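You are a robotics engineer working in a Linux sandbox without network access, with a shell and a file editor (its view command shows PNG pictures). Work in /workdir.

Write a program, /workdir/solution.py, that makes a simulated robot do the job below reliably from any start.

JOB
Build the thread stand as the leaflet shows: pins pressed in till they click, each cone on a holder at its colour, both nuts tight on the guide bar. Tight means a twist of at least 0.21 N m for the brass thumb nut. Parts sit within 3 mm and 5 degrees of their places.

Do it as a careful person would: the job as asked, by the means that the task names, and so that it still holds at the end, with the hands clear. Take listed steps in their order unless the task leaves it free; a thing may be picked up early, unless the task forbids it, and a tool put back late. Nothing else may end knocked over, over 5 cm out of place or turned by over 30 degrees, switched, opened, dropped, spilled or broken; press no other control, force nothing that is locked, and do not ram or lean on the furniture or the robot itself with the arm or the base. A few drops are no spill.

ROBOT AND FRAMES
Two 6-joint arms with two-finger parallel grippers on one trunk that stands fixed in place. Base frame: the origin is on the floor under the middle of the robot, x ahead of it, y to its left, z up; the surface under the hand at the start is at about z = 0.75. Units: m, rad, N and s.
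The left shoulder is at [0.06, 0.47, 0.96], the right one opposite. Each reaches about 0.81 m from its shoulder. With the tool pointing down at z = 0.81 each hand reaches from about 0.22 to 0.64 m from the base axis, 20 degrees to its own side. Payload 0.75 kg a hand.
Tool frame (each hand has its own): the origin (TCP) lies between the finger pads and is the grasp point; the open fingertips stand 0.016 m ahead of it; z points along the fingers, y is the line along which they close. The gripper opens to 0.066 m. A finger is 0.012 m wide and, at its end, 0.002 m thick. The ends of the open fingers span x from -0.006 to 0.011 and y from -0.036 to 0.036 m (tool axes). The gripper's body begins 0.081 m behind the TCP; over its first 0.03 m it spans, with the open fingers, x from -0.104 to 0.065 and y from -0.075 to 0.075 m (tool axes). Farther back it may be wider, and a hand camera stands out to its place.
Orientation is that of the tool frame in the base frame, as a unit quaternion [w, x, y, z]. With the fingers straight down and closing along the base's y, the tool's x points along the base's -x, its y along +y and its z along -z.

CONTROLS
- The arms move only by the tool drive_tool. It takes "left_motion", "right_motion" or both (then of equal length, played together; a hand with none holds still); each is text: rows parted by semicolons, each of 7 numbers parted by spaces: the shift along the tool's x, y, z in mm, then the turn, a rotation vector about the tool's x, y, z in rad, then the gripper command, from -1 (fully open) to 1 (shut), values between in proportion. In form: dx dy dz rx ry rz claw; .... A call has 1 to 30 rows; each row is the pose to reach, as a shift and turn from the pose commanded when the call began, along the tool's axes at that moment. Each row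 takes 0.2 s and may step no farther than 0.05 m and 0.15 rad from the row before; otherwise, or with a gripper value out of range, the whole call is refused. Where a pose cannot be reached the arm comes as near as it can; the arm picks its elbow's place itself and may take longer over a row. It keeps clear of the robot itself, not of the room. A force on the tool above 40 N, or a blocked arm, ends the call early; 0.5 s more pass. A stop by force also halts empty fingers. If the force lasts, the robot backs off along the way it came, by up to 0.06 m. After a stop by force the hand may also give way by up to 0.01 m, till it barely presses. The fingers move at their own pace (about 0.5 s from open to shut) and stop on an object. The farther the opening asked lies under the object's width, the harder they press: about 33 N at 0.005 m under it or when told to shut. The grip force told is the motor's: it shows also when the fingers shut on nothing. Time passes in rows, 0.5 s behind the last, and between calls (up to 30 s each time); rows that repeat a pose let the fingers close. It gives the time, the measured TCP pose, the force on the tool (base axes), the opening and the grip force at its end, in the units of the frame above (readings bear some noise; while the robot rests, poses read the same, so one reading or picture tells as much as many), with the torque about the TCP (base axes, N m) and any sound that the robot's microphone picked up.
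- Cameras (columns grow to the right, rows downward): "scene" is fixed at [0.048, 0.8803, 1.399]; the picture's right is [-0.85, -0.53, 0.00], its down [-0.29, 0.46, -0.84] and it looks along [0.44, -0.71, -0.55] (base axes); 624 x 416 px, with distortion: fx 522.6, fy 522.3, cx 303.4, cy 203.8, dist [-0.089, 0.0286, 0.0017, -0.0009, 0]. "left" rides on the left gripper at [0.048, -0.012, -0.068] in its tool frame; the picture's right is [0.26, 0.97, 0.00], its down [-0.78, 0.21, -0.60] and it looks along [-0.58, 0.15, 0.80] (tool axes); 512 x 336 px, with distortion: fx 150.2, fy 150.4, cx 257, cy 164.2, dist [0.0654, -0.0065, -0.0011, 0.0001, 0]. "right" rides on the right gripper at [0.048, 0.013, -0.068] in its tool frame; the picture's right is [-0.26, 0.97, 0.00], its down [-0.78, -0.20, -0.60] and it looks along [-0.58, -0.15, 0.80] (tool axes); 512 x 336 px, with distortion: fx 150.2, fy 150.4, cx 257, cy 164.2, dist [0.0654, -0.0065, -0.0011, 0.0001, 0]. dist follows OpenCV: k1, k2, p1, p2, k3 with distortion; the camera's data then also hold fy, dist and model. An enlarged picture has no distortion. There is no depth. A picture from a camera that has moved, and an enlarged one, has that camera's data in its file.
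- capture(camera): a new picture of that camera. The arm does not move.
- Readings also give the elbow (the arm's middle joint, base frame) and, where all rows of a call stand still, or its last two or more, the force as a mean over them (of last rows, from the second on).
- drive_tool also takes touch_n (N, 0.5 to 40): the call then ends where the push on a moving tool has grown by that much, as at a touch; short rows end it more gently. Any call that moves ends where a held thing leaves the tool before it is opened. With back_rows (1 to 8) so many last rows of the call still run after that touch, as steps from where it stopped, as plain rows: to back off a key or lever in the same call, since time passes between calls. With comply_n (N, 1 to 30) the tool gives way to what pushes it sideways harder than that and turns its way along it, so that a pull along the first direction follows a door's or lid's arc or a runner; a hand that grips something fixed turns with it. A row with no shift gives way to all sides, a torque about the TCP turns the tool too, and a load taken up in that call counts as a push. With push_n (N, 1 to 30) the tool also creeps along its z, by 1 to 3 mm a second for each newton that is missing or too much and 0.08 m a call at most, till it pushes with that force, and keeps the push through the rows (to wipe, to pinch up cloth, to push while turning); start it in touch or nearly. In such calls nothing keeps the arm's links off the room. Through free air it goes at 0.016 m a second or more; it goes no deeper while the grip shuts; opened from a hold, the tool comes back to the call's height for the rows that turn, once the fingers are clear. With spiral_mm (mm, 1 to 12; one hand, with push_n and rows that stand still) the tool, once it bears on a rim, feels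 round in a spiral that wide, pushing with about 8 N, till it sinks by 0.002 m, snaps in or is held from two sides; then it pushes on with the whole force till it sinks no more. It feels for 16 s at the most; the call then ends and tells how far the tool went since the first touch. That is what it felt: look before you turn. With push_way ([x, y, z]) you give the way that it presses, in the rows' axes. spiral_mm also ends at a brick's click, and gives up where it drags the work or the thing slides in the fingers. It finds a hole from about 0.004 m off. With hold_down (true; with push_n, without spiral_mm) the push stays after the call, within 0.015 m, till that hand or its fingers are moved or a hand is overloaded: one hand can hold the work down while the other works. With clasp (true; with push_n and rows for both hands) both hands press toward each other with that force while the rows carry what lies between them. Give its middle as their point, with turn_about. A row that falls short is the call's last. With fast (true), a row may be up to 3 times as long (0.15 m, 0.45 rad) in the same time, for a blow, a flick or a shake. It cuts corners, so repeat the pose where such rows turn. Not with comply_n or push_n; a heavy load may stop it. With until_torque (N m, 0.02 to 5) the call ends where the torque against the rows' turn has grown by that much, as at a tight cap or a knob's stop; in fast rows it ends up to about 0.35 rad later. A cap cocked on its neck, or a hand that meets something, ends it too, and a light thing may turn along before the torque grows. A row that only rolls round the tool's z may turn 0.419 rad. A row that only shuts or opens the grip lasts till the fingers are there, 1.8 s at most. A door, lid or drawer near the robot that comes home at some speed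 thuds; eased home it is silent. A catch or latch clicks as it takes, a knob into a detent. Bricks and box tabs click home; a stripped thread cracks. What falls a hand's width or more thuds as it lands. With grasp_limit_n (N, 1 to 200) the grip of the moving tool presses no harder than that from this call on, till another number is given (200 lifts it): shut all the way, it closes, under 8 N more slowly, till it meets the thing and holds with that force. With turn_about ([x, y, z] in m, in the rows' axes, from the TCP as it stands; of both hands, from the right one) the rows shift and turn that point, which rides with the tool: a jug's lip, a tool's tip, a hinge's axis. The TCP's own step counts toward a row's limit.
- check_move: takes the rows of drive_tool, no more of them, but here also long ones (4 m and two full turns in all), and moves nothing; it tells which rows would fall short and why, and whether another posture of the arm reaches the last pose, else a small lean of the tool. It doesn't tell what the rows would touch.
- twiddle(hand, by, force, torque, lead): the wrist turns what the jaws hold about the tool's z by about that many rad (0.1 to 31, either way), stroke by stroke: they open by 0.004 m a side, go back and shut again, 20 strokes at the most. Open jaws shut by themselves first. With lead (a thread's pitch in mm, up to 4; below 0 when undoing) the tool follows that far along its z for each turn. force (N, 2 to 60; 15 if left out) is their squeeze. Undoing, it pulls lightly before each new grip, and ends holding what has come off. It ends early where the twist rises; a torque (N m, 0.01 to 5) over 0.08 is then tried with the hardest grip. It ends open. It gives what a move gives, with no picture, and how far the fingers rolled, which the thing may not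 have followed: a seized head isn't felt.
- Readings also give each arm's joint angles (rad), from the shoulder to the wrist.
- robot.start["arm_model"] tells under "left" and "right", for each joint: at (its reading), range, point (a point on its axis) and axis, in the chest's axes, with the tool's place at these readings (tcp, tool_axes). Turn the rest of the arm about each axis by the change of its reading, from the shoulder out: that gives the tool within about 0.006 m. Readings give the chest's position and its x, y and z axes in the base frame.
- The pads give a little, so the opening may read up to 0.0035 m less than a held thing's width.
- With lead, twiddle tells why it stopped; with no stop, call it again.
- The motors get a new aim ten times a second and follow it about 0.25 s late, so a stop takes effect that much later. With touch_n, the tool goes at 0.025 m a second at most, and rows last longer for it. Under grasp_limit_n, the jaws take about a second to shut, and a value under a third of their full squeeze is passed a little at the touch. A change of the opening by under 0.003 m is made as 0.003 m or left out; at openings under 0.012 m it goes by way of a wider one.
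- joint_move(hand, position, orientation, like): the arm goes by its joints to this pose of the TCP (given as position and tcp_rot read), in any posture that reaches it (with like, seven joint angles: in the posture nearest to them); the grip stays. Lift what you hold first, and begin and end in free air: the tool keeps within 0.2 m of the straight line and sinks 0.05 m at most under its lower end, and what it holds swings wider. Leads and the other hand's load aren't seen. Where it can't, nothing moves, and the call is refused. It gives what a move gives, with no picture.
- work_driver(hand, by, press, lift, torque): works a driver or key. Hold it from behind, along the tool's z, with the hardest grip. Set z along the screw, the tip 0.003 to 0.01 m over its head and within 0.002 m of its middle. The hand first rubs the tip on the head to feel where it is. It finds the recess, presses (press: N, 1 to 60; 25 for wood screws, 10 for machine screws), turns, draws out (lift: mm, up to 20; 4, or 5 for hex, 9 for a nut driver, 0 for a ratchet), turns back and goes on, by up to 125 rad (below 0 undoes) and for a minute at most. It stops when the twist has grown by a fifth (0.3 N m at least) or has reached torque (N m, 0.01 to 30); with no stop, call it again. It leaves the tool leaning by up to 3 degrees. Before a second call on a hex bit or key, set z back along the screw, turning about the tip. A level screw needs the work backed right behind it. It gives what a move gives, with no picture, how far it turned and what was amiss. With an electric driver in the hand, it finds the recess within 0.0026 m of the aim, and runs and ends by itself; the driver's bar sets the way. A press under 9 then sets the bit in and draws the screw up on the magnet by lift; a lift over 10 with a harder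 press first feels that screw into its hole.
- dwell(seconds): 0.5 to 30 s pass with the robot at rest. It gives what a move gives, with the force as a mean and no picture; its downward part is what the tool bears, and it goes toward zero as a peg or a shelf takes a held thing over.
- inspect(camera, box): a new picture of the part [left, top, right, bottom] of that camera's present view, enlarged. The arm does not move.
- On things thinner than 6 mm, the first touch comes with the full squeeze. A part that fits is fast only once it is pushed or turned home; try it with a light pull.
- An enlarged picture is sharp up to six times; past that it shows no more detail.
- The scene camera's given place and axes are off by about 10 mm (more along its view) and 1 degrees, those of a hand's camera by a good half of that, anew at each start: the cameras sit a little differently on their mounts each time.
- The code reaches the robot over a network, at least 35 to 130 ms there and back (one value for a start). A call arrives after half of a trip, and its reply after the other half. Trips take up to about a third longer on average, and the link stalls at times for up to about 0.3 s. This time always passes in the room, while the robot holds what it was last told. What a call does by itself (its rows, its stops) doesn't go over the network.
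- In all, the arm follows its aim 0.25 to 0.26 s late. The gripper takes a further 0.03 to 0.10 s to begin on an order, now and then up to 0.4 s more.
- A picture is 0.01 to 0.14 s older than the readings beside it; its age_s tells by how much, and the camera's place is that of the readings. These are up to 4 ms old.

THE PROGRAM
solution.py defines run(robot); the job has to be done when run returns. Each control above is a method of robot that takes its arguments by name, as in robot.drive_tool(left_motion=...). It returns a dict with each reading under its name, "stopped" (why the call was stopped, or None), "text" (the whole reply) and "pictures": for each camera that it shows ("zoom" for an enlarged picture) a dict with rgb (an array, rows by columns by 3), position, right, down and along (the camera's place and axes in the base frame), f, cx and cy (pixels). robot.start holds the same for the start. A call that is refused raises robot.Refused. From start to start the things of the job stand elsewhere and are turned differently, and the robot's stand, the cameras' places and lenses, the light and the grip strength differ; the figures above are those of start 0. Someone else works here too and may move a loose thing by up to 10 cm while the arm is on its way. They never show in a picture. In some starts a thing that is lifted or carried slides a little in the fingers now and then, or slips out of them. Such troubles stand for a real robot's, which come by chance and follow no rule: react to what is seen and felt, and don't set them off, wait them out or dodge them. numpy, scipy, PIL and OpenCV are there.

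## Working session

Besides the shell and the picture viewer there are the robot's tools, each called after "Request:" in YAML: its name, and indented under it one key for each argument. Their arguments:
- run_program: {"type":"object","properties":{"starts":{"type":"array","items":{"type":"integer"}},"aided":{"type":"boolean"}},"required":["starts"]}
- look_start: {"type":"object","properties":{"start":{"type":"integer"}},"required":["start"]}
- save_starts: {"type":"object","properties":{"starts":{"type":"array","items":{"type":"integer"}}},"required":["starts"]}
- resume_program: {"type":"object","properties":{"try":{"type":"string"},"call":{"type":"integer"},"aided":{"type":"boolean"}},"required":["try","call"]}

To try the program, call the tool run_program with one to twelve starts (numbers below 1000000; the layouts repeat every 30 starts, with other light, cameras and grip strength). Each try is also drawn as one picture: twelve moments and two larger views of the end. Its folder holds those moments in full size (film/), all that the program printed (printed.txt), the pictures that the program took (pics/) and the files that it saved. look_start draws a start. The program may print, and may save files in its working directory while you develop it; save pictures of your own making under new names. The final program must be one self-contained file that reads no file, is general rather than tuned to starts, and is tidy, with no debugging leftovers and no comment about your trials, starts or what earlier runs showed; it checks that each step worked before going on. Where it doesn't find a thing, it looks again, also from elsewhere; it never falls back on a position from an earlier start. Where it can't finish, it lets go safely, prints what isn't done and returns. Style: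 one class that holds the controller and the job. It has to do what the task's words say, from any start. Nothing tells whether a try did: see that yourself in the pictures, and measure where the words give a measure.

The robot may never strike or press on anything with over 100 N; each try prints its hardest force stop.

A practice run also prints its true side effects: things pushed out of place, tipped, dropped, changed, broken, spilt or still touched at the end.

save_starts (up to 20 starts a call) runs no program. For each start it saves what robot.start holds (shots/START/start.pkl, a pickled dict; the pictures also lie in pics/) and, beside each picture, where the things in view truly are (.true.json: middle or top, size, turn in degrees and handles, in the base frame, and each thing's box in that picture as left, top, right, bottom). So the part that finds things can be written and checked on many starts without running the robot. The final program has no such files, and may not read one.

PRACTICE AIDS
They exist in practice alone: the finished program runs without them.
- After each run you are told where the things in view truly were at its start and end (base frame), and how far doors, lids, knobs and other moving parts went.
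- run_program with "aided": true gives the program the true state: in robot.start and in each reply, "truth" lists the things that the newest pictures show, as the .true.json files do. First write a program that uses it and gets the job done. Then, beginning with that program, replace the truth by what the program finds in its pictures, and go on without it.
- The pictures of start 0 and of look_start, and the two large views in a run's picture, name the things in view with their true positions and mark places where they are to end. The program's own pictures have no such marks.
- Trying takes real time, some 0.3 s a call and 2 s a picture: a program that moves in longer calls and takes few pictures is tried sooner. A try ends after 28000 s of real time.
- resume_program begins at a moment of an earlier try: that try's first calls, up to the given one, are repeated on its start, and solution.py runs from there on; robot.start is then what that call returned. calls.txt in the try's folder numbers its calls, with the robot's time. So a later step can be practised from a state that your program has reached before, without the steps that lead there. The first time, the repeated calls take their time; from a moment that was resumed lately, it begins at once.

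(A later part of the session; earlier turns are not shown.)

```bash
cd /workdir && cat src/d_handle.py
```

```text
    # ---------------------------------------------------------------- close looks

    def close_view(self, arm, part, guess, margin, span=(0, 1)):
        """A picture of the span of a part's height, as large as it can be."""
        shape = SHAPES[part.kind]
        edge, _ = usable_edges(self.lens(arm), shape, guess, self.balls([part]))
        level = apply(inverse(guess), edge[:, :3])[:, 2] / shape.height
        points = edge[(level > span[0] - 0.01) & (level < span[1] + 0.01), :3]
        return self.zoom(arm, points, margin) if len(points) > 8 else self.view(arm)

    def locate(self, arm, part, spread):
        """Measures where a part lies that is believed to be within about spread of its known pose."""
        view, loose = self.close_view(arm, part, part.pose, 0.004 + 2 * spread), part.kind in ("holder", "cone")
        frame, sink = pose(place=middle_of(part.kind, part.pose)), min(spread, 0.004 if loose else 0.002)
        spreads = [(spread, spread, sink, tilt, tilt, tilt + 0.01) for tilt in (0.01, 0.1)[:1 + loose]]
        if part.kind == "pin" and part.seat is not None:
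            frame, spreads = self.base @ pose(place=HOLES[part.seat]), [(0.001, 0.001, 0.002, 0.04, 0.04, 0)]
        fits = [fit_shape([view], SHAPES[part.kind], part.pose, frame, six, self.balls([part])) for six in spreads]
        fit = fits[-1] if fits[-1].share > fits[0].share + 0.05 else fits[0]
        if fit.share < KINDS[part.kind].sure:
            self.lose(part)
            raise Setback(f"a {part.kind} is not where it was")
        part.pose = fit.pose

    def look_in_hand(self, arm, views=None):
        """Measures how the held part lies between the fingers, and returns its pose."""
        part, tool = arm.held, self.tool(arm)
        guess, play, best = tool @ arm.in_hand, KINDS[part.kind].play, None
        views = views or [self.close_view(arm, part, guess, 0.008, (0, 0.6 if part.kind == "mast" else 1))]
        frame = tool @ pose(rotation([0, np.arctan2(arm.in_hand[0, 2], arm.in_hand[2, 2]), 0]))
        for slide, turn in ((0.0015, 1), (0.006, 4)):
            across, along = (0.0015, 0) if part.kind == "mast" else (slide, slide)
            spread = (across, 0.0007, along, play, turn * max(1.5 * play, 0.03), play)
            fit = fit_shape(views, HELD_SHAPES[part.kind], guess, frame, spread, self.balls())
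            if best is None or fit.share > best.share + 0.06:
                best = fit
            if best.share > 0.75:
                break
        if best.share > 0.45:
            arm.in_hand = inverse(tool) @ best.pose
        return tool @ arm.in_hand

    def screens(self, arm):
        """The balls that hide things from a hand's camera."""
        if arm.held is None:
            return self.balls()
        return np.vstack([self.balls(), moved_balls(self.tool(arm) @ arm.in_hand, BALLS[arm.held.kind])])

    def see_base(self, arm, near):
        """Takes the base to be where this camera sees it now, and returns the view."""
        view = self.view(arm)
        for doubt in (1, 2.5):
            fit = fit_base(view, flattened(self.base), pose(place=near),
                           doubt * np.array([0.003, 0.003, 0.002, 0.012, 0.012, 0.02]),
                           (10 * doubt, 6 * doubt, 4, 2, 2), self.screens(arm))
            if fit.count > 8 and fit.share > 0.5:
                self.set_base(fit.pose)
                return view
            if fit.tried < 20:
                return view
        self.base_lost = True
        raise Setback("the base is not where it was")

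    def see_foot(self, arm, mouth):
        """Measures the held part's foot and the base round a mouth in one close picture."""
        spot, foot = apply(self.base, mouth), self.tool(arm) @ arm.in_hand
        view = self.zoom(arm, np.array([spot, *apply(foot, [(0, 0, 0), (0, 0, 0.04)])]), 0.018)
        self.look_in_hand(arm, [self.view(arm), view] if arm.held.kind == "mast" else [view])
        fit = fit_base(view, self.base, pose(place=spot), (0.001, 0.001, 0, 0, 0, 0.005), (8, 4, 3), self.screens(arm))
        if fit.count > 5:
            self.set_base(fit.pose)
        return view

    def see_stud(self, arm, tip):
        """Where a stud's tip truly is, in the base's frame."""
        guess = self.base @ pose(place=tip)
        view = self.zoom(arm, apply(guess, [(0, 0, 0), (0, 0, -0.012)]), 0.014)
        held = moved_balls(self.tool(arm) @ arm.in_hand, BALLS["nut"])
        fit = fit_shape([view], SHAPES["stud"], guess, guess, (0.002, 0.002, 0.0003, 0.003, 0.003, 0), held)
        return apply(inverse(self.base), fit.pose[:3, 3]) if fit.share > 0.5 else tip

    # ---------------------------------------------------------------- taking and letting go

    def settle(self, arm, target, within=0.001, tries=2):
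        """Moves to a pose, and again if it is not there, then aiming a little past it."""
        for again in range(tries):
            off = (self.tool(arm) - target)[:3, 3]
            if np.linalg.norm(off * [1, 1, 0.6]) > within:
                self.move(arm, shifted(target, -0.4 * bool(again) * np.clip(off, -0.004, 0.004)), step=0.015)

    def hover(self, arm, target, z):
        """A pose at the height z from which the camera sees what is to be taken at target."""
        back = 0.6 * (z - target[2, 3]) * target[:3, 2] * [1, 1, 0] / target[2, 2]
        return self.raised(arm, shifted(target, back), z)

    def take(self, part, leg):
        """Grasps a part as planned for a leg of its way, and lifts it free."""
        arm, grasp = leg.arm, leg.grasp
        kind, planned, balls = KINDS[part.kind], part.pose, moved_balls(part.pose, BALLS[part.kind])
        low = max((balls[:, 2] + balls[:, 3]).max() + 0.035, (planned @ grasp)[2, 3] + 0.05)
        arm.opening = kind.opening
        self.travel(arm, self.hover(arm, planned @ grasp, max(low, SAFE_HEIGHT + 0.018)))
        self.review(self.view(arm) if part.seat is None else self.see_base(arm, planned[:3, 3]))
        self.locate(arm, part, 0.005)
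        if low < SAFE_HEIGHT:
            self.move(arm, self.hover(arm, part.pose @ grasp, low))
            self.locate(arm, part, 0.002)
        if np.abs(to_twist(inverse(planned) @ part.pose) / [1, 1, 1, 12, 12, 12]).max() > 0.016:
            part.pose = settled(part.kind, part.pose)
            raise Setback(f"a {part.kind} lies otherwise than it seemed")
        target = part.pose @ grasp
        goal = shifted(target, UP * max(0.001 - tips_height(target, kind.opening), 0))
        part.failed_holds.append(target)
        self.move(arm, self.hover(arm, goal, (low + goal[2, 3]) / 2), goal, step=0.014)
        self.settle(arm, goal)
        before = self.tool(arm)
        self.grip(arm, 0)
        if not self.grips(arm, part.kind):
            raise Setback(f"the fingers have missed a {part.kind}")
        arm.in_hand = shifted(inverse(leg.square), apply(inverse(before), target[:3, 3]) * [1, 0, 1])
        self.lift(arm, part)
        part.failed_holds.pop()
        self.look_in_hand(arm)

    def lift(self, arm, part):
        """Draws a gripped part up and free; out of a seat, along the seat's axis."""
        start, rise = self.tool(arm), KINDS[part.kind].rise
        if part.seat is not None:
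            held, seat = start @ arm.in_hand, self.seat_stop(part.kind, part.seat).pose
            start = self.holding(arm, flat_pose(*seat[:2, 3], heading(held), held[2, 3]))
            rise = KINDS[part.kind].depth + 0.014
        with suppress(Setback):
            self.move(arm, start, shifted(start, UP * rise), step=0.012)
        if not self.grips(arm, part.kind) or (self.tool(arm) - start)[2, 3] < rise - 0.01:
            self.lose(part)
            raise Setback(f"a {part.kind} does not come up with the fingers")
        arm.held, part.seat = part, None

    def holding(self, arm, place, above=0.0):
        """The tool's pose that puts the held part at a place, or so far above it."""
        return shifted(place, UP * above) @ inverse(arm.in_hand)

    def let_go(self, arm, opening, rise):
        """Eases off, opens the fingers and draws them up."""
        self.move(arm, self.tool(arm))
        if arm.held is not None:
            arm.held.pose, arm.held = self.tool(arm) @ arm.in_hand, None
        self.grip(arm, opening)
        self.move(arm, self.hover(arm, self.tool(arm), self.tool(arm)[2, 3] + rise), step=0.02)

    def set_down(self, arm, place):
        """Puts the held part on the table."""
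        part = arm.held
        self.travel(arm, self.holding(arm, place, 0.03))
        self.look_in_hand(arm)
        self.move(arm, self.holding(arm, place, 0.005), self.holding(arm, place, -0.002), step=0.008)
        self.let_go(arm, KINDS[part.kind].opening, 0.06)
        part.pose = settled(part.kind, shifted(place, (part.pose - place)[:3, 3] * [1, 1, 0]))
        self.locate(arm, part, 0.003)
        part.pose = settled(part.kind, part.pose)

    # ---------------------------------------------------------------- starting parts into their seats

    def peck(self, arm, target, depth):
        """Lifts the tool a little, brings it over target and lowers it lightly. Returns how far it sank."""
        here, heights = self.tool(arm), np.arange(0.005, -depth - 1e-4, -0.001)
        path = [shifted(here, UP * (target[2, 3] + 0.004 - here[2, 3]))] + [shifted(target, UP * z) for z in heights]
        self.follow(arm, path, pushes=np.r_[np.zeros(len(path) - 2), 1, 2])
        return target[2, 3] - self.tool(arm)[2, 3]

    def feel_down(self, arm, depth):
        """Lowers the tool a little at a time until it bears on something."""
        start, before = self.tool(arm), 0
        for z in np.arange(0.004, depth, 0.004):
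            self.follow(arm, [shifted(start, -UP * (z - 0.002)), shifted(start, -UP * z)])
            sunk = (start - self.tool(arm))[2, 3]
            if z - sunk > 0.003 and sunk - before < 0.002 and (self.force(arm)[2] > 7 or z - sunk > 0.009):
                return
            before = sunk
        raise Setback(f"the {arm.held.kind} meets nothing where it should")

    def enter_pin(self, arm, seat):
        """Pecks at a hole with the held pin, seeing each time by how much it has missed."""
        mouth = shifted(seat, UP * KINDS["pin"].depth)
        self.travel(arm, self.holding(arm, self.base @ mouth, 0.024))
        self.see_base(arm, apply(self.base, mouth[:3, 3]))
        self.see_foot(arm, mouth[:3, 3])
        self.move(arm, self.holding(arm, self.base @ mouth, 0.007))
        self.see_foot(arm, mouth[:3, 3])
        lead = np.zeros(3)
        for attempt in range(14):
            scatter = 0.0003 * SPIRAL[max(attempt - 3, 0)]
            self.peck(arm, shifted(self.holding(arm, self.base @ mouth), lead + scatter), 0.003)
            eye = self.see_foot(arm, mouth[:3, 3]).pose[:3, 3]
            foot, spot = apply(self.tool(arm), arm.in_hand[:3, 3]), apply(self.base, mouth[:3, 3])
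            if self.clicked or (foot[2] < spot[2] - 0.0014 and np.linalg.norm((foot - spot)[:2]) < 0.0025):
                return
            lead -= 0.5 * (eye + (foot - eye) * (spot[2] - eye[2]) / (foot[2] - eye[2]) - spot - scatter)
        raise Setback("a pin does not find its hole")

    def enter_over(self, arm, seat):
        """Starts the held holder or cone over a pin, or the held nut over a stud."""
        kind = arm.held.kind
        tip = shifted(seat, UP * KINDS[kind].depth)
        self.travel(arm, self.holding(arm, self.base @ tip, 0.034 if kind == "nut" else 0.014))
        self.see_base(arm, apply(self.base, tip[:3, 3]))
        self.look_in_hand(arm)
        if kind == "nut":
            tip[:3, 3] = self.see_stud(arm, tip[:3, 3])
        self.move(arm, self.holding(arm, self.base @ tip, 0.006), step=0.015)
        for attempt in range(14):
            self.peck(arm, shifted(self.holding(arm, self.base @ tip), 0.0009 * SPIRAL[attempt]), 0.006)
            if (self.look_in_hand(arm) - self.base @ tip)[2, 3] < -0.003:
                return
        raise Setback(f"a {kind} does not go on")

    def enter_mast(self, arm, seat):
        """Dips one corner of the held mast into a socket, draws it to the walls, and rights the mast."""
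        mouth = seat[:3, 3] + UP * KINDS["mast"].depth
        towards = np.sign(apply(inverse(self.base @ pose(place=mouth)), arm.points[1])) * [1, 1, 0]

        def leaning(degrees, short, z):
            rot = rotation(np.cross(UP, towards) * np.radians(degrees))
            foot = mouth + towards * (0.0073 - short / 1000) + UP * z / 1000 - rot @ (towards * 0.007)
            return self.holding(arm, self.base @ pose(rot @ seat[:3, :3], foot))

        def sunk(degrees):
            return leaning(degrees, 0, 0)[2, 3] - self.tool(arm)[2, 3]

        self.travel(arm, leaning(0, 7, 36))
        self.see_base(arm, apply(self.base, mouth))
        for _ in range(4):
            self.see_foot(arm, mouth)
            self.move(arm, leaning(0, 7, 30))
            self.feel_down(arm, 0.06)
            arm.in_hand = arm.in_hand @ pose(place=UP * (leaning(0, 7, 0) - self.tool(arm))[2, 3])
            self.move(arm, leaning(0, 7, 8), leaning(7, 10, 8))
            self.see_foot(arm, mouth)
            self.move(arm, leaning(7, 10, 6))
            self.follow(arm, [leaning(7, 2.5 + 2 * z, z) for z in (3.5, 3, 2.5, 2)])
            self.see_foot(arm, mouth)
            self.follow(arm, [leaning(7, max(2.5 + 2 * z, -2.4), z) for z in (*np.arange(1, -2.6, -0.5), -3.5, -4.5, -5.5, -6)])
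            self.see_foot(arm, mouth)
            if sunk(7) > 0.0012:
                self.follow(arm, [leaning(7 * (1 - t), 2 * t - 1.7, -6 - 6 * t) for t in np.linspace(0.1, 1, 10)])
                if sunk(0) > 0.007:
                    return
            self.move(arm, shifted(self.tool(arm), UP * 0.02), leaning(0, 7, 36))
        raise Setback("a mast does not go into its socket")

    def enter_bar(self, arm, seat):
        """Pecks with the held bar until one of its holes is on a stud, and swings it about that one to the other.

        The bar pivots between the pads, so the tool sinks by half a stud's length with each end that goes on.
        """
        length = KINDS["bar"].depth
        self.travel(arm, self.holding(arm, self.base @ seat, length + 0.02))
        self.look_in_hand(arm)
        in_hand = arm.in_hand

        def ends_on(ends, known):
            along = unit(ends[1] - ends[0])
            level = self.base @ pose(np.c_[along, np.cross(UP, along), UP] @ seat[:3, :3], ends.mean(0)) @ inverse(in_hand)
            if self.peck(arm, shifted(level, -UP * known * length / 2), 0.006) > 0.003:
                self.feel_down(arm, length + 0.012)
            return round(2 * (level - self.tool(arm))[2, 3] / length - 0.1)

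        tips = SEATS["nut"] + UP * KINDS["nut"].depth
        for offset in 0.0013 * SPIRAL:
            ends = tips + offset * [[1, 1, 0], [1, -1, 0]]
            count = ends_on(ends, 0)
            if count > 0:
                break
        if count == 1:
            lying = inverse(self.base) @ self.look_in_hand(arm) @ pose(seat[:3, :3].T)
            high, arm.in_hand = int(lying[2, 0] > 0), in_hand
            for across in (0, 2, -2, 4, -4, 1, -1, 3, -3, 5.5, -5.5, 7, -7):
                if count < 2:
                    ends[high, 1] = tips[high, 1] + across / 1000
                    count = ends_on(ends, 1)
        if count < 2:
            raise Setback("the bar does not go on the studs")

    # ---------------------------------------------------------------- bringing parts home

    def lower(self, arm, seat):
        """Slides the held part down to its seat."""
        if arm.held.kind == "cone":
            self.move(arm, self.holding(arm, self.base @ seat, 0.012), step=0.012)
            self.see_base(arm, apply(self.base, seat[:3, 3]))
            self.look_in_hand(arm)
            self.settle(arm, self.holding(arm, self.base @ seat, 0.004), 0.0008, 3)
        for beyond in (0.003, 0.008):
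            self.move(arm, self.holding(arm, self.base @ seat, -beyond), step=0.008)
            if (self.tool(arm) - self.holding(arm, self.base @ seat))[2, 3] < 0.001 + beyond / 2:
                return
        raise Setback(f"a {arm.held.kind} sticks above its seat")

    def press(self, arm, target, hardest, floor):
        """Pushes down ever harder, circling over target, till it clicks or the tool is down to floor above target."""
        lead, push, ramp = np.zeros(3), 4, int(hardest / 4)
        with suppress(Setback):
            for step in range(2 * ramp + 2):
                off = (self.tool(arm) - target)[:3, 3]
                if self.clicked or off[2] < floor:
                    break
                lead -= 0.6 * (off * [1, 1, 0] - 0.0006 * SPIRAL[max(step - ramp, 0)])
                push += np.clip(1.2 * (hardest - self.force(arm)[2]), -4, 5)
                self.follow(arm, [shifted(target, lead + UP * off[2])] * 2, pushes=[push] * 2)

    def upright_hand(self, part, spot, gap, leans):
        """The arm and the turn of its hand that best bring the fingers down on a spot of a part."""
        turns = list(product(np.arange(24) * np.pi / 12, np.radians(leans)))
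        tools, costs = np.array([pose(hand_rotation(*turn), spot) for turn in turns]), []
        for arm in self.arms.values():
            change = [np.linalg.norm(rotvec(inverse(self.tool(arm)) @ tool)) for tool in tools]
            costs.append(self.tool_costs(arm, tools, gap, self.balls([part]), 0.035) + 0.3 * np.array(change)
                         + (np.array(turns)[:, 1] / 0.2) ** 2 + arm.parked)
        hand, turn = np.unravel_index(np.argmin(costs), np.shape(costs))
        if np.isinf(costs[hand][turn]):
            raise Unfinished(f"a {part.kind} is out of reach")
        return self.arms[HANDS[hand]], tools[turn, :3, :3]

    def press_pin(self, part):
        """Presses a pin home with the tips of the shut fingers."""
        height = UP * SHAPES["pin"].height
        arm, rot = self.upright_hand(part, apply(part.pose, height) + UP * 0.016, 0, (0, 10, 20, 30))
        tip = rot @ [np.clip(-20 * rot[2, 0], -1, 1) * 0.005, 0, 0.016]
        arm.opening = KINDS["pin"].opening
        self.travel(arm, pose(rot, apply(part.pose, height) - tip + UP * 0.022))
        self.see_base(arm, part.pose[:3, 3])
        self.locate(arm, part, 0.003)
        self.grip(arm, 0)
        touch, seat = pose(rot, apply(part.pose, height) - tip), self.seat_stop("pin", part.seat).pose
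        self.move(arm, shifted(touch, UP * 0.004), step=0.01)
        self.settle(arm, shifted(touch, UP * 0.004), 0.0015)
        self.follow(arm, [shifted(touch, UP * 0.002), touch, touch], pushes=[0, 4, 8])
        self.press(arm, pose(rot, apply(seat, height) - tip), 32, -0.008)
        part.done = self.clicked
        if part.done:
            part.pose = seat
        self.move(arm, self.tool(arm), shifted(touch, UP * 0.03), step=0.015)

    def twist(self, arm):
        """Grips a nut hard and turns it on in small steps, until it is tight or runs free. Returns the twist."""
        self.grip(arm, 0)
        for step in range(14):
            self.roll(arm, 0.045)
            twist = self.reading[arm.hand + "_moment"][2]
            if twist > TIGHT or (step > 3 and twist < FREE):
                break
        return twist

    def tighten(self, part):
        """Spins a nut down its stud with a light grip, stroke by stroke, and twists it tight."""
        seat, opening = SEATS["nut"][part.seat], 0.038
        arm, rot = self.upright_hand(part, apply(self.base, seat + UP * 0.025), opening, (0,))
        arm.opening, twist, resists = opening, 0, False

        def centre(within):
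            self.settle(arm, pose(hand_rotation(tool_angles(self.tool(arm))[0]), part.pose[:3, 3] + UP * 0.021), within, 3)

        self.travel(arm, pose(rot, part.pose[:3, 3] + UP * 0.055))
        self.see_base(arm, part.pose[:3, 3])
        self.locate(arm, part, 0.003)
        for _ in range(20):
            self.roll(arm, -2.7 - self.wound(arm))
            self.locate(arm, part, 0.002)
            above = apply(inverse(self.base), part.pose[:3, 3])[2] - seat[2]
            if twist > TIGHT:
                part.done = above < 0.003
                break
            centre(0.0013)
            if resists:
                twist = self.twist(arm)
                resists = twist > FREE
            else:
                self.grip(arm, 0, force=7)
                resists = self.roll(arm, 4.9, until_torque=0.06) or above < 0.001
            self.grip(arm, opening)
            centre(0.004)
        self.move(arm, shifted(self.tool(arm), UP * 0.04))
        self.roll(arm, -self.wound(arm))
        if not part.done:
            raise Setback("a nut does not come tight on the bar")
```

```bash
cd /workdir && cat src/c_plan.py src/d0_survey.py
```

```text
    # ---------------------------------------------------------------- planning

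    @staticmethod
    def posture(arm, tools):
        """For poses of the tool: how awkward each is (inf if out of reach), the elbow and the wrist."""
        fingers, closing = tools[:, :3, 2], tools[:, :3, 1]
        shoulder, wrist = arm.points[1], tools[:, :3, 3] - HAND_LENGTH * fingers
        span = np.linalg.norm(wrist - shoulder, axis=1)
        way, across = unit(wrist - shoulder), unit(np.cross(UP, wrist - shoulder))
        along = (UPPER_ARM ** 2 - FOREARM ** 2 + span ** 2) / (2 * span)
        rise = np.sqrt(np.maximum(UPPER_ARM ** 2 - along ** 2, 0))
        elbow = shoulder + way * along[:, None] + np.cross(way, across) * rise[:, None]
        forearm = unit(wrist - elbow)
        hinge = unit(np.cross(forearm, fingers))
        bend = np.arccos(np.clip((forearm * fingers).sum(1), -1, 1))
        roll = np.arccos(np.clip((hinge * across).sum(1), -1, 1))
        twist = np.arccos(np.clip((hinge * closing).sum(1), -1, 1))
        cost = (np.maximum(span - 0.55, 0) / 0.035) ** 2 + (np.maximum(0.6 - bend, 0) / 0.25) ** 2
        cost += 0.3 * roll ** 2 + 0.08 * twist ** 2 + (np.maximum(0.25 - span, 0) / 0.05) ** 2
        possible = (span < 0.592) & (span > 0.16) & (bend > 0.25) & (bend < 2.08) & (roll < 1.7) & (twist < 2.8)
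        return np.where(possible, cost, np.inf), elbow, wrist

    def balls(self, but=()):
        """What stands about, as balls."""
        found = [moved_balls(self.base @ pose(place=socket * [1, 1, 0]), BALLS["socket"])
                 for socket in SOCKETS if self.base is not None and "base" not in but]
        for part in self.parts:
            if not any(part is other for other in but) and part.pose is not None and not self.is_held(part):
                found.append(moved_balls(part.pose, BALLS[part.kind]))
        return np.vstack([np.zeros((0, 4)), *found])

    def is_held(self, part):
        return any(arm.held is part for arm in self.arms.values())

    def slabs(self):
        blocks = ROBOT_BODY + self.fixtures
        if self.base is not None:
            blocks.append(slab(self.base, -1000 * PLATE[:2], 1000 * PLATE))
        return blocks

    def clearance(self, arm, tools, gap, balls, load=None):
        """How far arm, gripper and the balls of its load stay from everything, at each pose."""
        boxes, slabs = gripper_boxes(gap), self.slabs()
        _, elbow, wrist = self.posture(arm, tools)
        corners = np.stack([boxes[:, [i, j, k], [0, 1, 2]] for i in (0, 1) for j in (0, 1) for k in (0, 1)], 1)
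        corners = np.einsum("nij,mj->nmi", tools[:, :3, :3], corners.reshape(-1, 3)) + tools[:, None, :3, 3]
        room = slab_distance(slabs, corners).min(1) + 0.004
        near = np.linalg.norm(balls[None, :, :3] - tools[:, None, :3, 3], axis=2).min(0) < 0.3
        if near.any():
            local = np.einsum("nji,nmj->nmi", tools[:, :3, :3], balls[None, near, :3] - tools[:, None, :3, 3])
            for low, high in boxes:
                room = np.minimum(room, (box_distance(local, low, high) - balls[near, 3]).min(1))
        carried = np.stack([np.c_[wrist + (elbow - wrist) * t, np.full(len(tools), 0.04)]
                            for t in np.linspace(0, 1, 8)], 1)
        if load is not None:
            held = np.einsum("nij,mj->nmi", tools[:, :3, :3], load[:, :3]) + tools[:, None, :3, 3]
            carried = np.hstack([carried, np.dstack([held, np.tile(load[:, 3], (len(tools), 1))])])
        room = np.minimum(room, (slab_distance(slabs, carried[..., :3]) - carried[..., 3]).min(1))
        if len(balls):
            apart = cdist(carried[..., :3].reshape(-1, 3), balls[:, :3]) - balls[:, 3]
            room = np.minimum(room, (apart.min(1).reshape(len(tools), -1) - carried[..., 3]).min(1))
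        return room

    def raised(self, arm, tool, z):
        """The tool lifted to z, and drawn towards the shoulder as far as its reach demands."""
        lifted = shifted(tool, UP * max(z - tool[2, 3], 0))
        span = apply(lifted, (0, 0, -HAND_LENGTH)) - arm.points[1]
        limit = max(np.linalg.norm(apply(tool, (0, 0, -HAND_LENGTH)) - arm.points[1]), 0.575)
        spare = np.sqrt(max(limit ** 2 - span[2] ** 2, 0.01)) - np.linalg.norm(span[:2])
        return shifted(lifted, unit(span * [1, 1, 0]) * min(spare, 0))

    @staticmethod
    def sweep(arm, start, goal, step):
        """Poses from start to goal that swing round the shoulder and keep the wrist within its range."""
        ends = []
        for tool in (start, goal):
            wrist = apply(tool, (0, 0, -HAND_LENGTH)) - arm.points[1]
            azimuth, (yaw, pitch, roll) = np.arctan2(wrist[1], wrist[0]), tool_angles(tool)
            ends.append(np.array([azimuth, np.linalg.norm(wrist[:2]), wrist[2], wrap(yaw - azimuth), pitch, roll]))
        turn = abs(ends[1][0] + ends[1][3] - ends[0][0] - ends[0][3]) + np.abs(ends[1] - ends[0])[4:].sum()
        count = int(np.ceil(max(np.linalg.norm(goal[:3, 3] - start[:3, 3]) / step, turn / 0.1, 1)))
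        path = []
        for t in eased(count + 1):
            azimuth, radius, height, yaw, pitch, roll = ends[0] + t * (ends[1] - ends[0])
            rot = Rotation.from_euler("ZYX", [azimuth + yaw, -pitch, roll]).as_matrix() @ DOWN
            wrist = arm.points[1] + [radius * np.cos(azimuth), radius * np.sin(azimuth), height]
            path.append(pose(rot, wrist + HAND_LENGTH * rot[:, 2]))
        return path

    def route(self, arm, goal, step):
        """The lowest way to goal, up, across and down, that is clear of everything."""
        start, part = self.tool(arm), arm.held
        balls = self.balls([part])
        load = None if part is None else moved_balls(arm.in_hand, BALLS[part.kind])
        best, lowest = None, min(start[2, 3], goal[2, 3])
        if np.linalg.norm((goal - start)[:2, 3]) > 0.06:
            lowest = max(lowest, SAFE_HEIGHT + (0.016 if part is None else max(arm.in_hand[2, 3], 0.016)))
        for z in np.arange(lowest, max(lowest + 0.03, 1.16), 0.025):
            high_start, high_goal = self.raised(arm, start, z), self.raised(arm, goal, z)
            across = self.sweep(arm, high_start, high_goal, step)
            path = np.array([start, *self.line(start, high_start, step), *across, *self.line(high_goal, goal, step)])
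            checked = np.array([blend(a, b, t) for a, b in zip(path, path[1:]) for t in (0, 0.5)] + [goal])
            room = self.clearance(arm, checked, self.gap(arm), balls, load)
            from_ends = [np.linalg.norm(checked[:, :2, 3] - end[:2, 3], axis=1) for end in (start, goal)]
            wanted = np.minimum.reduce([room[0] + 0.4 * from_ends[0] - 0.004, room[-1] + 0.4 * from_ends[1] - 0.004,
                                        np.full(len(room), 0.03)])
            lack = max((wanted - room).max(), 0)
            cost = lack + 0.04 * np.isinf(self.posture(arm, path)[0][1:-1]).mean() + 0.04 * (z - lowest)
            if best is None or cost < best[0]:
                best = cost, lack, path
            if lack == 0:
                break
        return best[1:]

    def travel(self, arm, goal, alone=True):
        """Goes to a pose through free air; if alone, with the other arm out of the way."""
        if alone:
            self.park(self.arms[HANDS[arm.hand == "left"]])
        lack, path = self.route(arm, goal, 0.03)
        if lack > 0.028:
            raise Setback(f"the {arm.hand} arm has no clear way to {np.round(goal[:3, 3], 3)}")
        arm.parked = False
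        self.follow(arm, path[1:])
        self.note_rest(arm)

    def park(self, arm):
        if not arm.parked:
            self.travel(arm, pose(hand_rotation(-0.1 * arm.side, 0.3), (0.37, 0.42 * arm.side, 1.08)), alone=False)
            arm.parked = True

    def tool_costs(self, arm, tools, gap, balls, rise):
        """What it costs to bring the tool down by rise to each of these poses."""
        above = tools.copy()
        above[:, 2, 3] += rise
        cost = np.maximum(self.posture(arm, tools)[0], self.posture(arm, above)[0])
        barred = (tools[:, 2, 2] > -0.4) | (np.abs(tools[:, 2, 1]) > 0.45) | (tools[:, 1, 3] * arm.side < -0.29)
        cost += 12 * tools[:, 2, 1] ** 2 + np.where(barred | (tips_height(tools, gap) < -0.0035), np.inf, 0)
        chosen = np.flatnonzero(np.isfinite(cost))
        if len(chosen):
            room = self.clearance(arm, tools[chosen], gap, balls)
            cost[chosen] += (np.maximum(0.018 - room, 0) / 0.009) ** 2 + np.where(room < -0.006, np.inf, 0)
        return cost

    def clear_of_robot(self, arm, tool, gap):
        """Asks the robot whether it would bring the tool this near to its own body."""
        if tool[0, 3] > 0.32:
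            return True
        if arm.aim is None:
            self.guess_aim(arm)
        angles, rows = self.motor_angles(arm) + arm.offsets, [np.zeros(6)]
        way = self.sweep(arm, self.tool(arm), self.raised(arm, tool, 1.0), 0.1)
        for target in (*way[::-3][::-1], shifted(tool, (-0.002, 0, -0.002))):
            angles = self.solve(arm, target, angles)
            if angles is None:
                return False
            row = to_twist(inverse(arm.aim) @ self.chain(arm, angles - arm.offsets)[0])
            other_way = np.r_[row[:3], row[3:] - 2 * np.pi * unit(row[3:])]
            rows.append(min(row, other_way, key=lambda twist: np.linalg.norm(twist[3:] - rows[-1][3:])))
        return "robot's body" not in self.robot.check_move(**self.rows(arm, rows[1:], gap))["text"]

    def grasp_costs(self, part, stop):
        """What it costs to hold a part at a stop, by arm, hold and turn."""
        kind, (grasps, effort), balls = KINDS[part.kind], GRASPS[part.kind], self.balls([part])
        tools, costs = stop.pose @ grasps.reshape(-1, 4, 4), []
        for arm in self.arms.values():
            cost = self.tool_costs(arm, tools, kind.opening, balls, kind.rise if stop.seat is None else kind.depth + 0.02)
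            if stop.seat is not None and part.kind in ("pin", "mast"):
                mouth = apply(stop.pose, UP * (kind.depth + 0.003))
                cost += 4 * in_the_way((tools @ arm.nominal_mount)[:, :3, 3], mouth, self.balls([part, "base"]))
            for tool in part.failed_holds:
                cost += 4 * (np.abs(tools - tool).max((1, 2)) < 0.25)
            costs.append(cost.reshape(grasps.shape[:2]) + effort[:, None] / 2)
        costs = np.array(costs)
        if stop.seat is not None:
            costs[:, len(HOLDS[part.kind]):] = np.inf
        if stop.pose is not part.pose:
            costs[:, :, kind.spins:] = np.inf
        return costs

    def table_room(self, but=()):
        """For each cell of the GRID, how far the bare table reaches round it; below zero where it is not bare."""
        cells, balls = level_grid(TABLE), self.balls(but)
        free = self.free.copy()
        if "base" not in but:
            free &= box_distance(apply(inverse(self.base), cells), -PLATE, PLATE) > 0
        for ball in balls:
            free &= np.linalg.norm(GRID - ball[:2], axis=2) > ball[3]
        free = np.pad(free, 1)
        return (ndimage.distance_transform_edt(free) - ndimage.distance_transform_edt(~free))[1:-1, 1:-1] * CELL

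    def seat_stop(self, kind, seat):
        return SimpleNamespace(pose=self.base @ pose(place=SEATS[kind][seat]), seat=seat)

    def way_stops(self, part, goal):
        """Where a part may be put down on its way, to be taken anew."""
        if part.kind in ("pin", "mast"):
            taken = [goal.seat] + [other.seat for other in self.parts if other.kind == part.kind]
            return [self.seat_stop(part.kind, seat) for seat in range(len(SEATS[part.kind])) if seat not in taken]
        room, stops = self.table_room([part]), []
        yaws = np.arange(8 if part.kind == "bar" else 1) * np.pi / 8
        places = np.array(list(product(np.arange(0.25, 0.52, 0.01), np.arange(-0.6, 0.6, 0.01), yaws)))
        spare = least_room(room, places, BALLS[part.kind] * (part.kind == "bar"))
        for _ in range(12):
            *spot, yaw = places[spare.argmax()]
            if spare.max() > (0.022 if part.kind == "bar" else 0.038):
                stops.append(resting(part.kind, 0, yaw, spot))
            if spare.max() > 0.058 and tilt_of(part.pose) > 0.5 and len(stops) < 45:
                stops += [resting(part.kind, RESTS[part.kind][1], yaw, spot) for yaw in np.arange(8) * np.pi / 4]
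            spare[np.linalg.norm(places[:, :2] - spot, axis=1) < 0.07] = 0
        return [SimpleNamespace(pose=place, seat=None) for place in stops]

    def plan_leg(self, part, goal):
        """The first leg of the cheapest way of a part to its seat, or None."""
        stops = [SimpleNamespace(pose=part.pose, seat=None), goal]
        costs = [self.grasp_costs(part, stop) for stop in stops]
        grasps, opening = GRASPS[part.kind][0], KINDS[part.kind].opening
        for _ in range(80):
            best = np.array(costs).min(3).reshape(len(stops), -1)
            legs = (best[:, None] + best).min(2) + 3
            if legs[0, 1] > 8 and len(stops) == 2 and self.way_stops(part, goal):
                stops += self.way_stops(part, goal)
                costs += [self.grasp_costs(part, stop) for stop in stops[2:]]
                continue
            onward = np.where(np.arange(len(stops)) == 1, 0, np.inf)
            for _ in range(3):
                onward[2:] = np.minimum(onward, (legs + onward).min(1))[2:]
            to = (legs[0] + onward).argmin()
            if np.isinf(legs[0, to] + onward[to]):
                break
            hand, hold = divmod((best[0] + best[to]).argmin(), len(grasps))
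            arm, (take, put) = self.arms[HANDS[hand]], (costs[k][hand, hold].argmin() for k in (0, to))
            for k, spin in ((0, take), (to, put)):
                if not self.clear_of_robot(arm, stops[k].pose @ grasps[hold, spin], opening):
                    costs[k][hand, hold, spin] = np.inf
                    break
            else:
                square = grasps[hold, 0]
                return SimpleNamespace(cost=legs[0, to] + onward[to], arm=arm, grasp=grasps[hold, take], square=square,
                                       seat=stops[to].seat, pose=stops[to].pose @ grasps[hold, put] @ inverse(square))
        return None

    # ---------------------------------------------------------------- finding the base, and calibrating on it

    def set_base(self, place):
        """Takes the base, with all that sits on it, to be at a place."""
        for part in self.parts:
            if part.seat is not None:
                part.pose = place @ inverse(self.base) @ part.pose
        self.base = place

    def sight_base(self, view, moved=False):
        """Looks for the base in a view, and fits the arms' errors to all the views that showed it."""
        yaws = np.radians(np.arange(0, 360, 6))
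        if self.base is not None and not moved:
            yaws = heading(self.base) + np.radians(np.arange(-9, 10, 3))
        score, guess = match_flat([view], BASE_PATCHES, TABLE + PLATE[2], yaws)
        balls = self.balls(["base"])
        fit = fit_base(view, guess, guess, (0.006, 0.006, 0.012, 0.05, 0.05, 0.05), (8, 6, 4, 3, 2, 2), balls)
        if score < 1.0 or fit.count < 80 or fit.share < 0.65:
            return False
        if self.base is None or moved or np.linalg.norm((guess - self.stations[-1])[:2, 3]) > 0.06:
            self.stations.append(guess)
        self.sightings.append((view, fit, len(self.stations) - 1))
        plate = apply(fit.pose, box_edge((0, 0.005, PLATE[2]), (0.1, 0.035), (9, 3))[:, :3])
        plate = plate[unhidden(view, plate, balls)]
        if len(plate) > 18:
            view.arm.white = np.percentile(sample(view.rgb, project(view, plate)), 70, axis=0)
        self.calibrate()
        return True

    def calibrate(self):
        """Fits the joints' offsets, the cameras' mounts and the places where the base has stood."""
        arms = list(self.arms.values())
        spread = np.tile([0.02, 0.02, 0.02, 0.05, 0.05, 0.05, 0.005, 0.005, 0.005, 0.008, 0.008, 0.008], 2)

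        def misses(x):
            errors, stations = dict(zip(HANDS, x[:24].reshape(2, 2, 6))), x[24:].reshape(-1, 3)
            found = [x[:24] / spread]
            for view, fit, station in self.sightings:
                camera = self.camera(view.arm, view.angles, *errors[view.arm.hand])
                pixels = project(view, apply(flat_pose(*stations[station]), fit.points), camera)
                found.append(0.3 * ((pixels - fit.pixels) * fit.normals).sum(1))
            return np.concatenate(found)

        start = [np.r_[arm.offsets, arm.mount] for arm in arms] + [[*at[:2, 3], heading(at)] for at in self.stations]
        fit = least_squares(misses, np.concatenate(start), x_scale=0.001, loss="soft_l1", f_scale=2, max_nfev=12)
        for arm, errors in zip(arms, fit.x[:24].reshape(2, 2, 6)):
            arm.offsets, arm.mount = errors
        self.stations = [flat_pose(*row) for row in fit.x[24:].reshape(-1, 3)]
        self.set_base(self.stations[-1])

    def look_at(self, arm, spot, turn, pitch, z):
        """A view from the height z that shows a spot of the table clear of the fingers."""
        spot = np.array([*spot[:2], TABLE])
        towards = spot - arm.points[1]
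        rot = hand_rotation(np.arctan2(towards[1], towards[0]) + turn * arm.side, pitch)
        sight, eye = rot @ [-0.15, 0, 1], rot @ arm.nominal_mount[:3, 3]
        tool = pose(rot, spot + sight * (z + eye[2] - spot[2]) / sight[2] - eye)
        wrist = apply(tool, (0, 0, -HAND_LENGTH)) - arm.points[1]
        reach, limit = np.linalg.norm(wrist[:2]), np.sqrt(0.56 ** 2 - wrist[2] ** 2)
        tool = shifted(tool, unit(wrist * [1, 1, 0]) * (np.clip(reach, 0.2, limit) - reach))
        tool = shifted(tool, (max(0.26 - tool[0, 3], 0), 0, 0))
        while self.clearance(arm, tool[None], OPEN, self.balls())[0] < 0.025 and tool[2, 3] < 1.15:
            tool = self.raised(arm, tool, tool[2, 3] + 0.02)
        self.travel(arm, tool)
        return self.view(arm)

    def renewed(self, views):
        """The views with their poses and colours as now calibrated."""
        return [self.view_of(view.arm, view.picture, view.angles, view.gap) for view in views]

    def look_round(self):
        """Looks over the table with each camera from several sides, and calibrates on the base."""
        views, self.fixtures = [], [slab(pose(), (0, -800), (900, 800, 965))]
        outlooks = ((0.6, 0.3, 1.06), (-0.7, 0.5, 1.01), (-0.2, 0.1, 1.01), (1.3, 0.25, 1.01), (0.2, 0.65, 1.03),
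                    (-1.2, 0.2, 1.03), (0.9, 0.55, 1.06), (0.0, 0.35, 1.1))
        for arm in self.arms.values():
            self.park(arm)
        for arm in self.arms.values():
            views.append(self.view(arm))
            seen = 0
            for outlook in outlooks:
                if seen < 5:
                    views.append(self.look_at(arm, (0.45, 0) if self.base is None else self.base[:2, 3], *outlook))
                    seen += self.sight_base(views[-1])
            if seen < 3:
                raise Unfinished(f"the {arm.hand} camera does not show the base")
            for x, y, turn in ((0.33, 0.3, 1.9), (0.5, 0.36, 0.4), (0.32, 0.3, -0.8))[arm.hand == "right":]:
                views.append(self.look_at(arm, (x, y * arm.side), turn, 0.1, 1.04))
        self.fixtures = []
        return self.renewed(views)

    # ---------------------------------------------------------------- finding everything else

    def survey(self):
        """Finds the base, the bare table, the leaflet and all the parts."""
        views = self.look_round()
        cells = level_grid(TABLE)
        cloth = colour_at(views, "cloth", cells)
        self.free = (np.nan_to_num(cloth) > 0.7).sum(0) >= np.maximum(2, 0.35 * np.isfinite(cloth).sum(0))
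        self.free = ndimage.binary_opening(self.free, iterations=2)
        from_base = box_distance(apply(inverse(self.base), cells), -PLATE, PLATE)
        self.free |= ndimage.binary_closing(self.free | (from_base < 0.004), iterations=4) & (from_base < 0.04)
        hull = cv2.convexHull(np.argwhere(self.free)[:, ::-1].astype(np.int32))
        self.zone = cv2.fillConvexPoly(np.zeros(self.free.shape, np.uint8), hull, 1) > 0

        score, leaflet = match_flat(views, LEAFLET_PATCHES, TABLE, np.radians(np.arange(-30, 31, 2)))
        if score > 1.2:
            self.fixtures.append(slab(leaflet @ pose(rotation([0, np.pi / 6, 0])), (0, -215), (60, 215, 300)))
            behind = apply(inverse(leaflet), cells)
            self.zone &= (behind[..., 0] < 0.02) | (np.abs(behind[..., 1]) > 0.22)

        _, board = match_flat(views, BOARD_PATCHES, TABLE + 0.008, np.radians(np.arange(0, 360, 6)))
        score, board = match_flat(views, BOARD_PATCHES, TABLE + 0.008, heading(board) + np.radians(np.arange(-4, 5)))
        if score < 0.8:
            raise Unfinished("the board with the pins is not to be seen")
        self.fixtures += [slab(board, (-155, -23), (153, 137, 8)), slab(board, (-150, 92), (22, 121, 20)),
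                          slab(board, (45, 91), (150, 121, 43))]
        for kind, spots in DELIVERED.items():
            for spot in spots:
                self.add_part(kind, "yellow" if kind == "nut" else "grey", board @ pose(place=np.array(spot) / 1000))

        zone = self.zone & (slab_distance(self.slabs(), level_grid(TABLE + 0.007)) > 0)
        by_cones = np.zeros_like(zone)
        for colour in THREADS:
            found = self.find(views, "cone", colour, zone)
            self.add_part("cone", colour, found[0] if found else None)
            for place in found:
                by_cones |= np.linalg.norm(GRID - place[:2, 3], axis=2) < 0.27
        found = self.find(views, "holder", "grey", zone & by_cones, len(HOLES))
        for place in found + [None] * (len(HOLES) - len(found)):
            self.add_part("holder", "grey", place)
        self.find_lost()

    def add_part(self, kind, colour, place):
        self.parts.append(SimpleNamespace(kind=kind, colour=colour, pose=place, last_seen=None, seat=None, done=False,
                                          failed_holds=[]))

    def find(self, views, kind, colour, zone, count=1):
        """The poses of up to count parts of a kind and colour that the views show in a zone."""
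        shape, tried, fits = SHAPES[kind], [], []
        known = [middle_of(part.kind, part.pose) for part in self.parts if part.pose is not None]
        for score, place in search_part(views, kind, colour, zone):
            middle = middle_of(kind, place)
            sure = [middle_of(kind, other) for _, share, other in fits if share > 0.8]
            if len(tried) == 4 + 4 * count or len(sure) == count:
                break
            if any(np.linalg.norm(middle - other) < 0.03 and axis @ place[:3, 2] > 0.75 for other, axis in tried):
                continue
            if any(np.linalg.norm(middle - other) < 0.025 for other in known + sure):
                continue
            tried.append((middle, place[:3, 2]))
            near = [view for view in views if unhidden(view, apply(place, BALLS[kind][:, :3]), ()).all()]
            near = sorted(near, key=lambda view: np.linalg.norm(view.pose[:3, 3] - middle))[:3]
            for tilt in (0.02, 0.12)[int(abs(place[2, 2]) < 0.9):]:
                fit = fit_shape(near, shape, place, pose(place=middle), (0.006, 0.006, 0.004, tilt, tilt, tilt))
                share = fit.share
                if 0.5 < share < 0.8:
                    share = np.mean([fit_shape([view], shape, fit.pose, pose(place=middle), [0.0015] * 3 + [0.01] * 3).share
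                                     for view in near])
                if share > (0.6 if kind == "cone" else 0.72):
                    fits.append((share + 0.3 * score - 0.5 * tilt, share, settled(kind, fit.pose)))
                if share > 0.8:
                    break
        found = []
        for _, _, place in sorted(fits, key=lambda fit: -fit[0]):
            if all(np.linalg.norm(middle_of(kind, place) - other) > 0.025 for other in known):
                found.append(place)
                known.append(middle_of(kind, place))
        return found[:count]

    def lose(self, part, near=None):
        part.last_seen = middle_of(part.kind, part.pose) if near is None else near
        part.pose, part.seat, part.done = None, None, False

    def find_on_seat(self, views, part):
        """Looks whether a lost part is on a seat near to where it was."""
        kind, taken = KINDS[part.kind], [other.seat for other in self.parts if other.kind == part.kind]
        for seat, rise in product(range(len(SEATS[part.kind])), np.arange(0.002, kind.depth, 0.012)):
            place = shifted(self.seat_stop(part.kind, seat).pose, UP * rise)
            if seat not in taken and np.linalg.norm(place[:2, 3] - part.last_seen[:2]) < 0.04:
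                fit = fit_shape(views, SHAPES[part.kind], place, place, (0.002, 0.002, 0.005, 0.02, 0.02, 0.02), self.balls())
                if fit.share > max(kind.sure, 0.55):
                    part.pose, part.seat = fit.pose, seat
                    part.done = part.kind in ("holder", "cone", "mast", "bar") and self.is_home(part)
                    return

    def find_lost(self):
        """Looks for each part whose place is not known, first round where it was, then over the whole table."""
        for part in self.parts:
            if part.pose is not None:
                continue
            spots = [(0.35, 0.3), (0.52, 0.5), (0.55, 0.2), (0.3, 0.52), (0.35, 0.0), (0.52, -0.1), (0.35, -0.35)]
            rounds = [(spot, self.zone) for spot in spots]
            if part.last_seen is not None:
                spot = part.last_seen[:2]
                rounds[:0] = [(spot, self.zone & (np.linalg.norm(GRID - spot, axis=2) < far)) for far in (0.14, 0.25)]
            for k, (spot, zone) in enumerate(rounds):
                arm = self.arms[HANDS[int(spot[1] < 0)]]
                self.grip(arm, OPEN)
                views = [self.look_at(arm, spot, turn + 0.3 * (k % 3), 0.1, 0.98 + 0.03 * (k % 2)) for turn in (1.0, -1.0)]
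                if part.last_seen is not None:
                    self.find_on_seat(views, part)
                if part.pose is None:
                    part.pose = next(iter(self.find(views, part.kind, part.colour, zone)), None)
                if part.pose is not None:
                    break
            else:
                raise Unfinished(f"a {part.kind} is not to be found")

    def review(self, view):
        """Makes sure that the loose holders and cones that a view should show are still there."""
        for part in self.parts:
            if part.kind in ("holder", "cone") and part.seat is None and part.pose is not None and not self.is_held(part):
                spine = apply(part.pose, UP * SHAPES[part.kind].height * np.linspace(0.15, 0.75, 5)[:, None])
                if unhidden(view, spine, self.balls([part])).all() and np.linalg.norm(spine[2] - view.pose[:3, 3]) < 0.4:
                    if colour_at([view], "cloth", spine).mean() > 0.7:
                        self.lose(part)
                        raise Setback(f"a {part.kind} has been moved")
```

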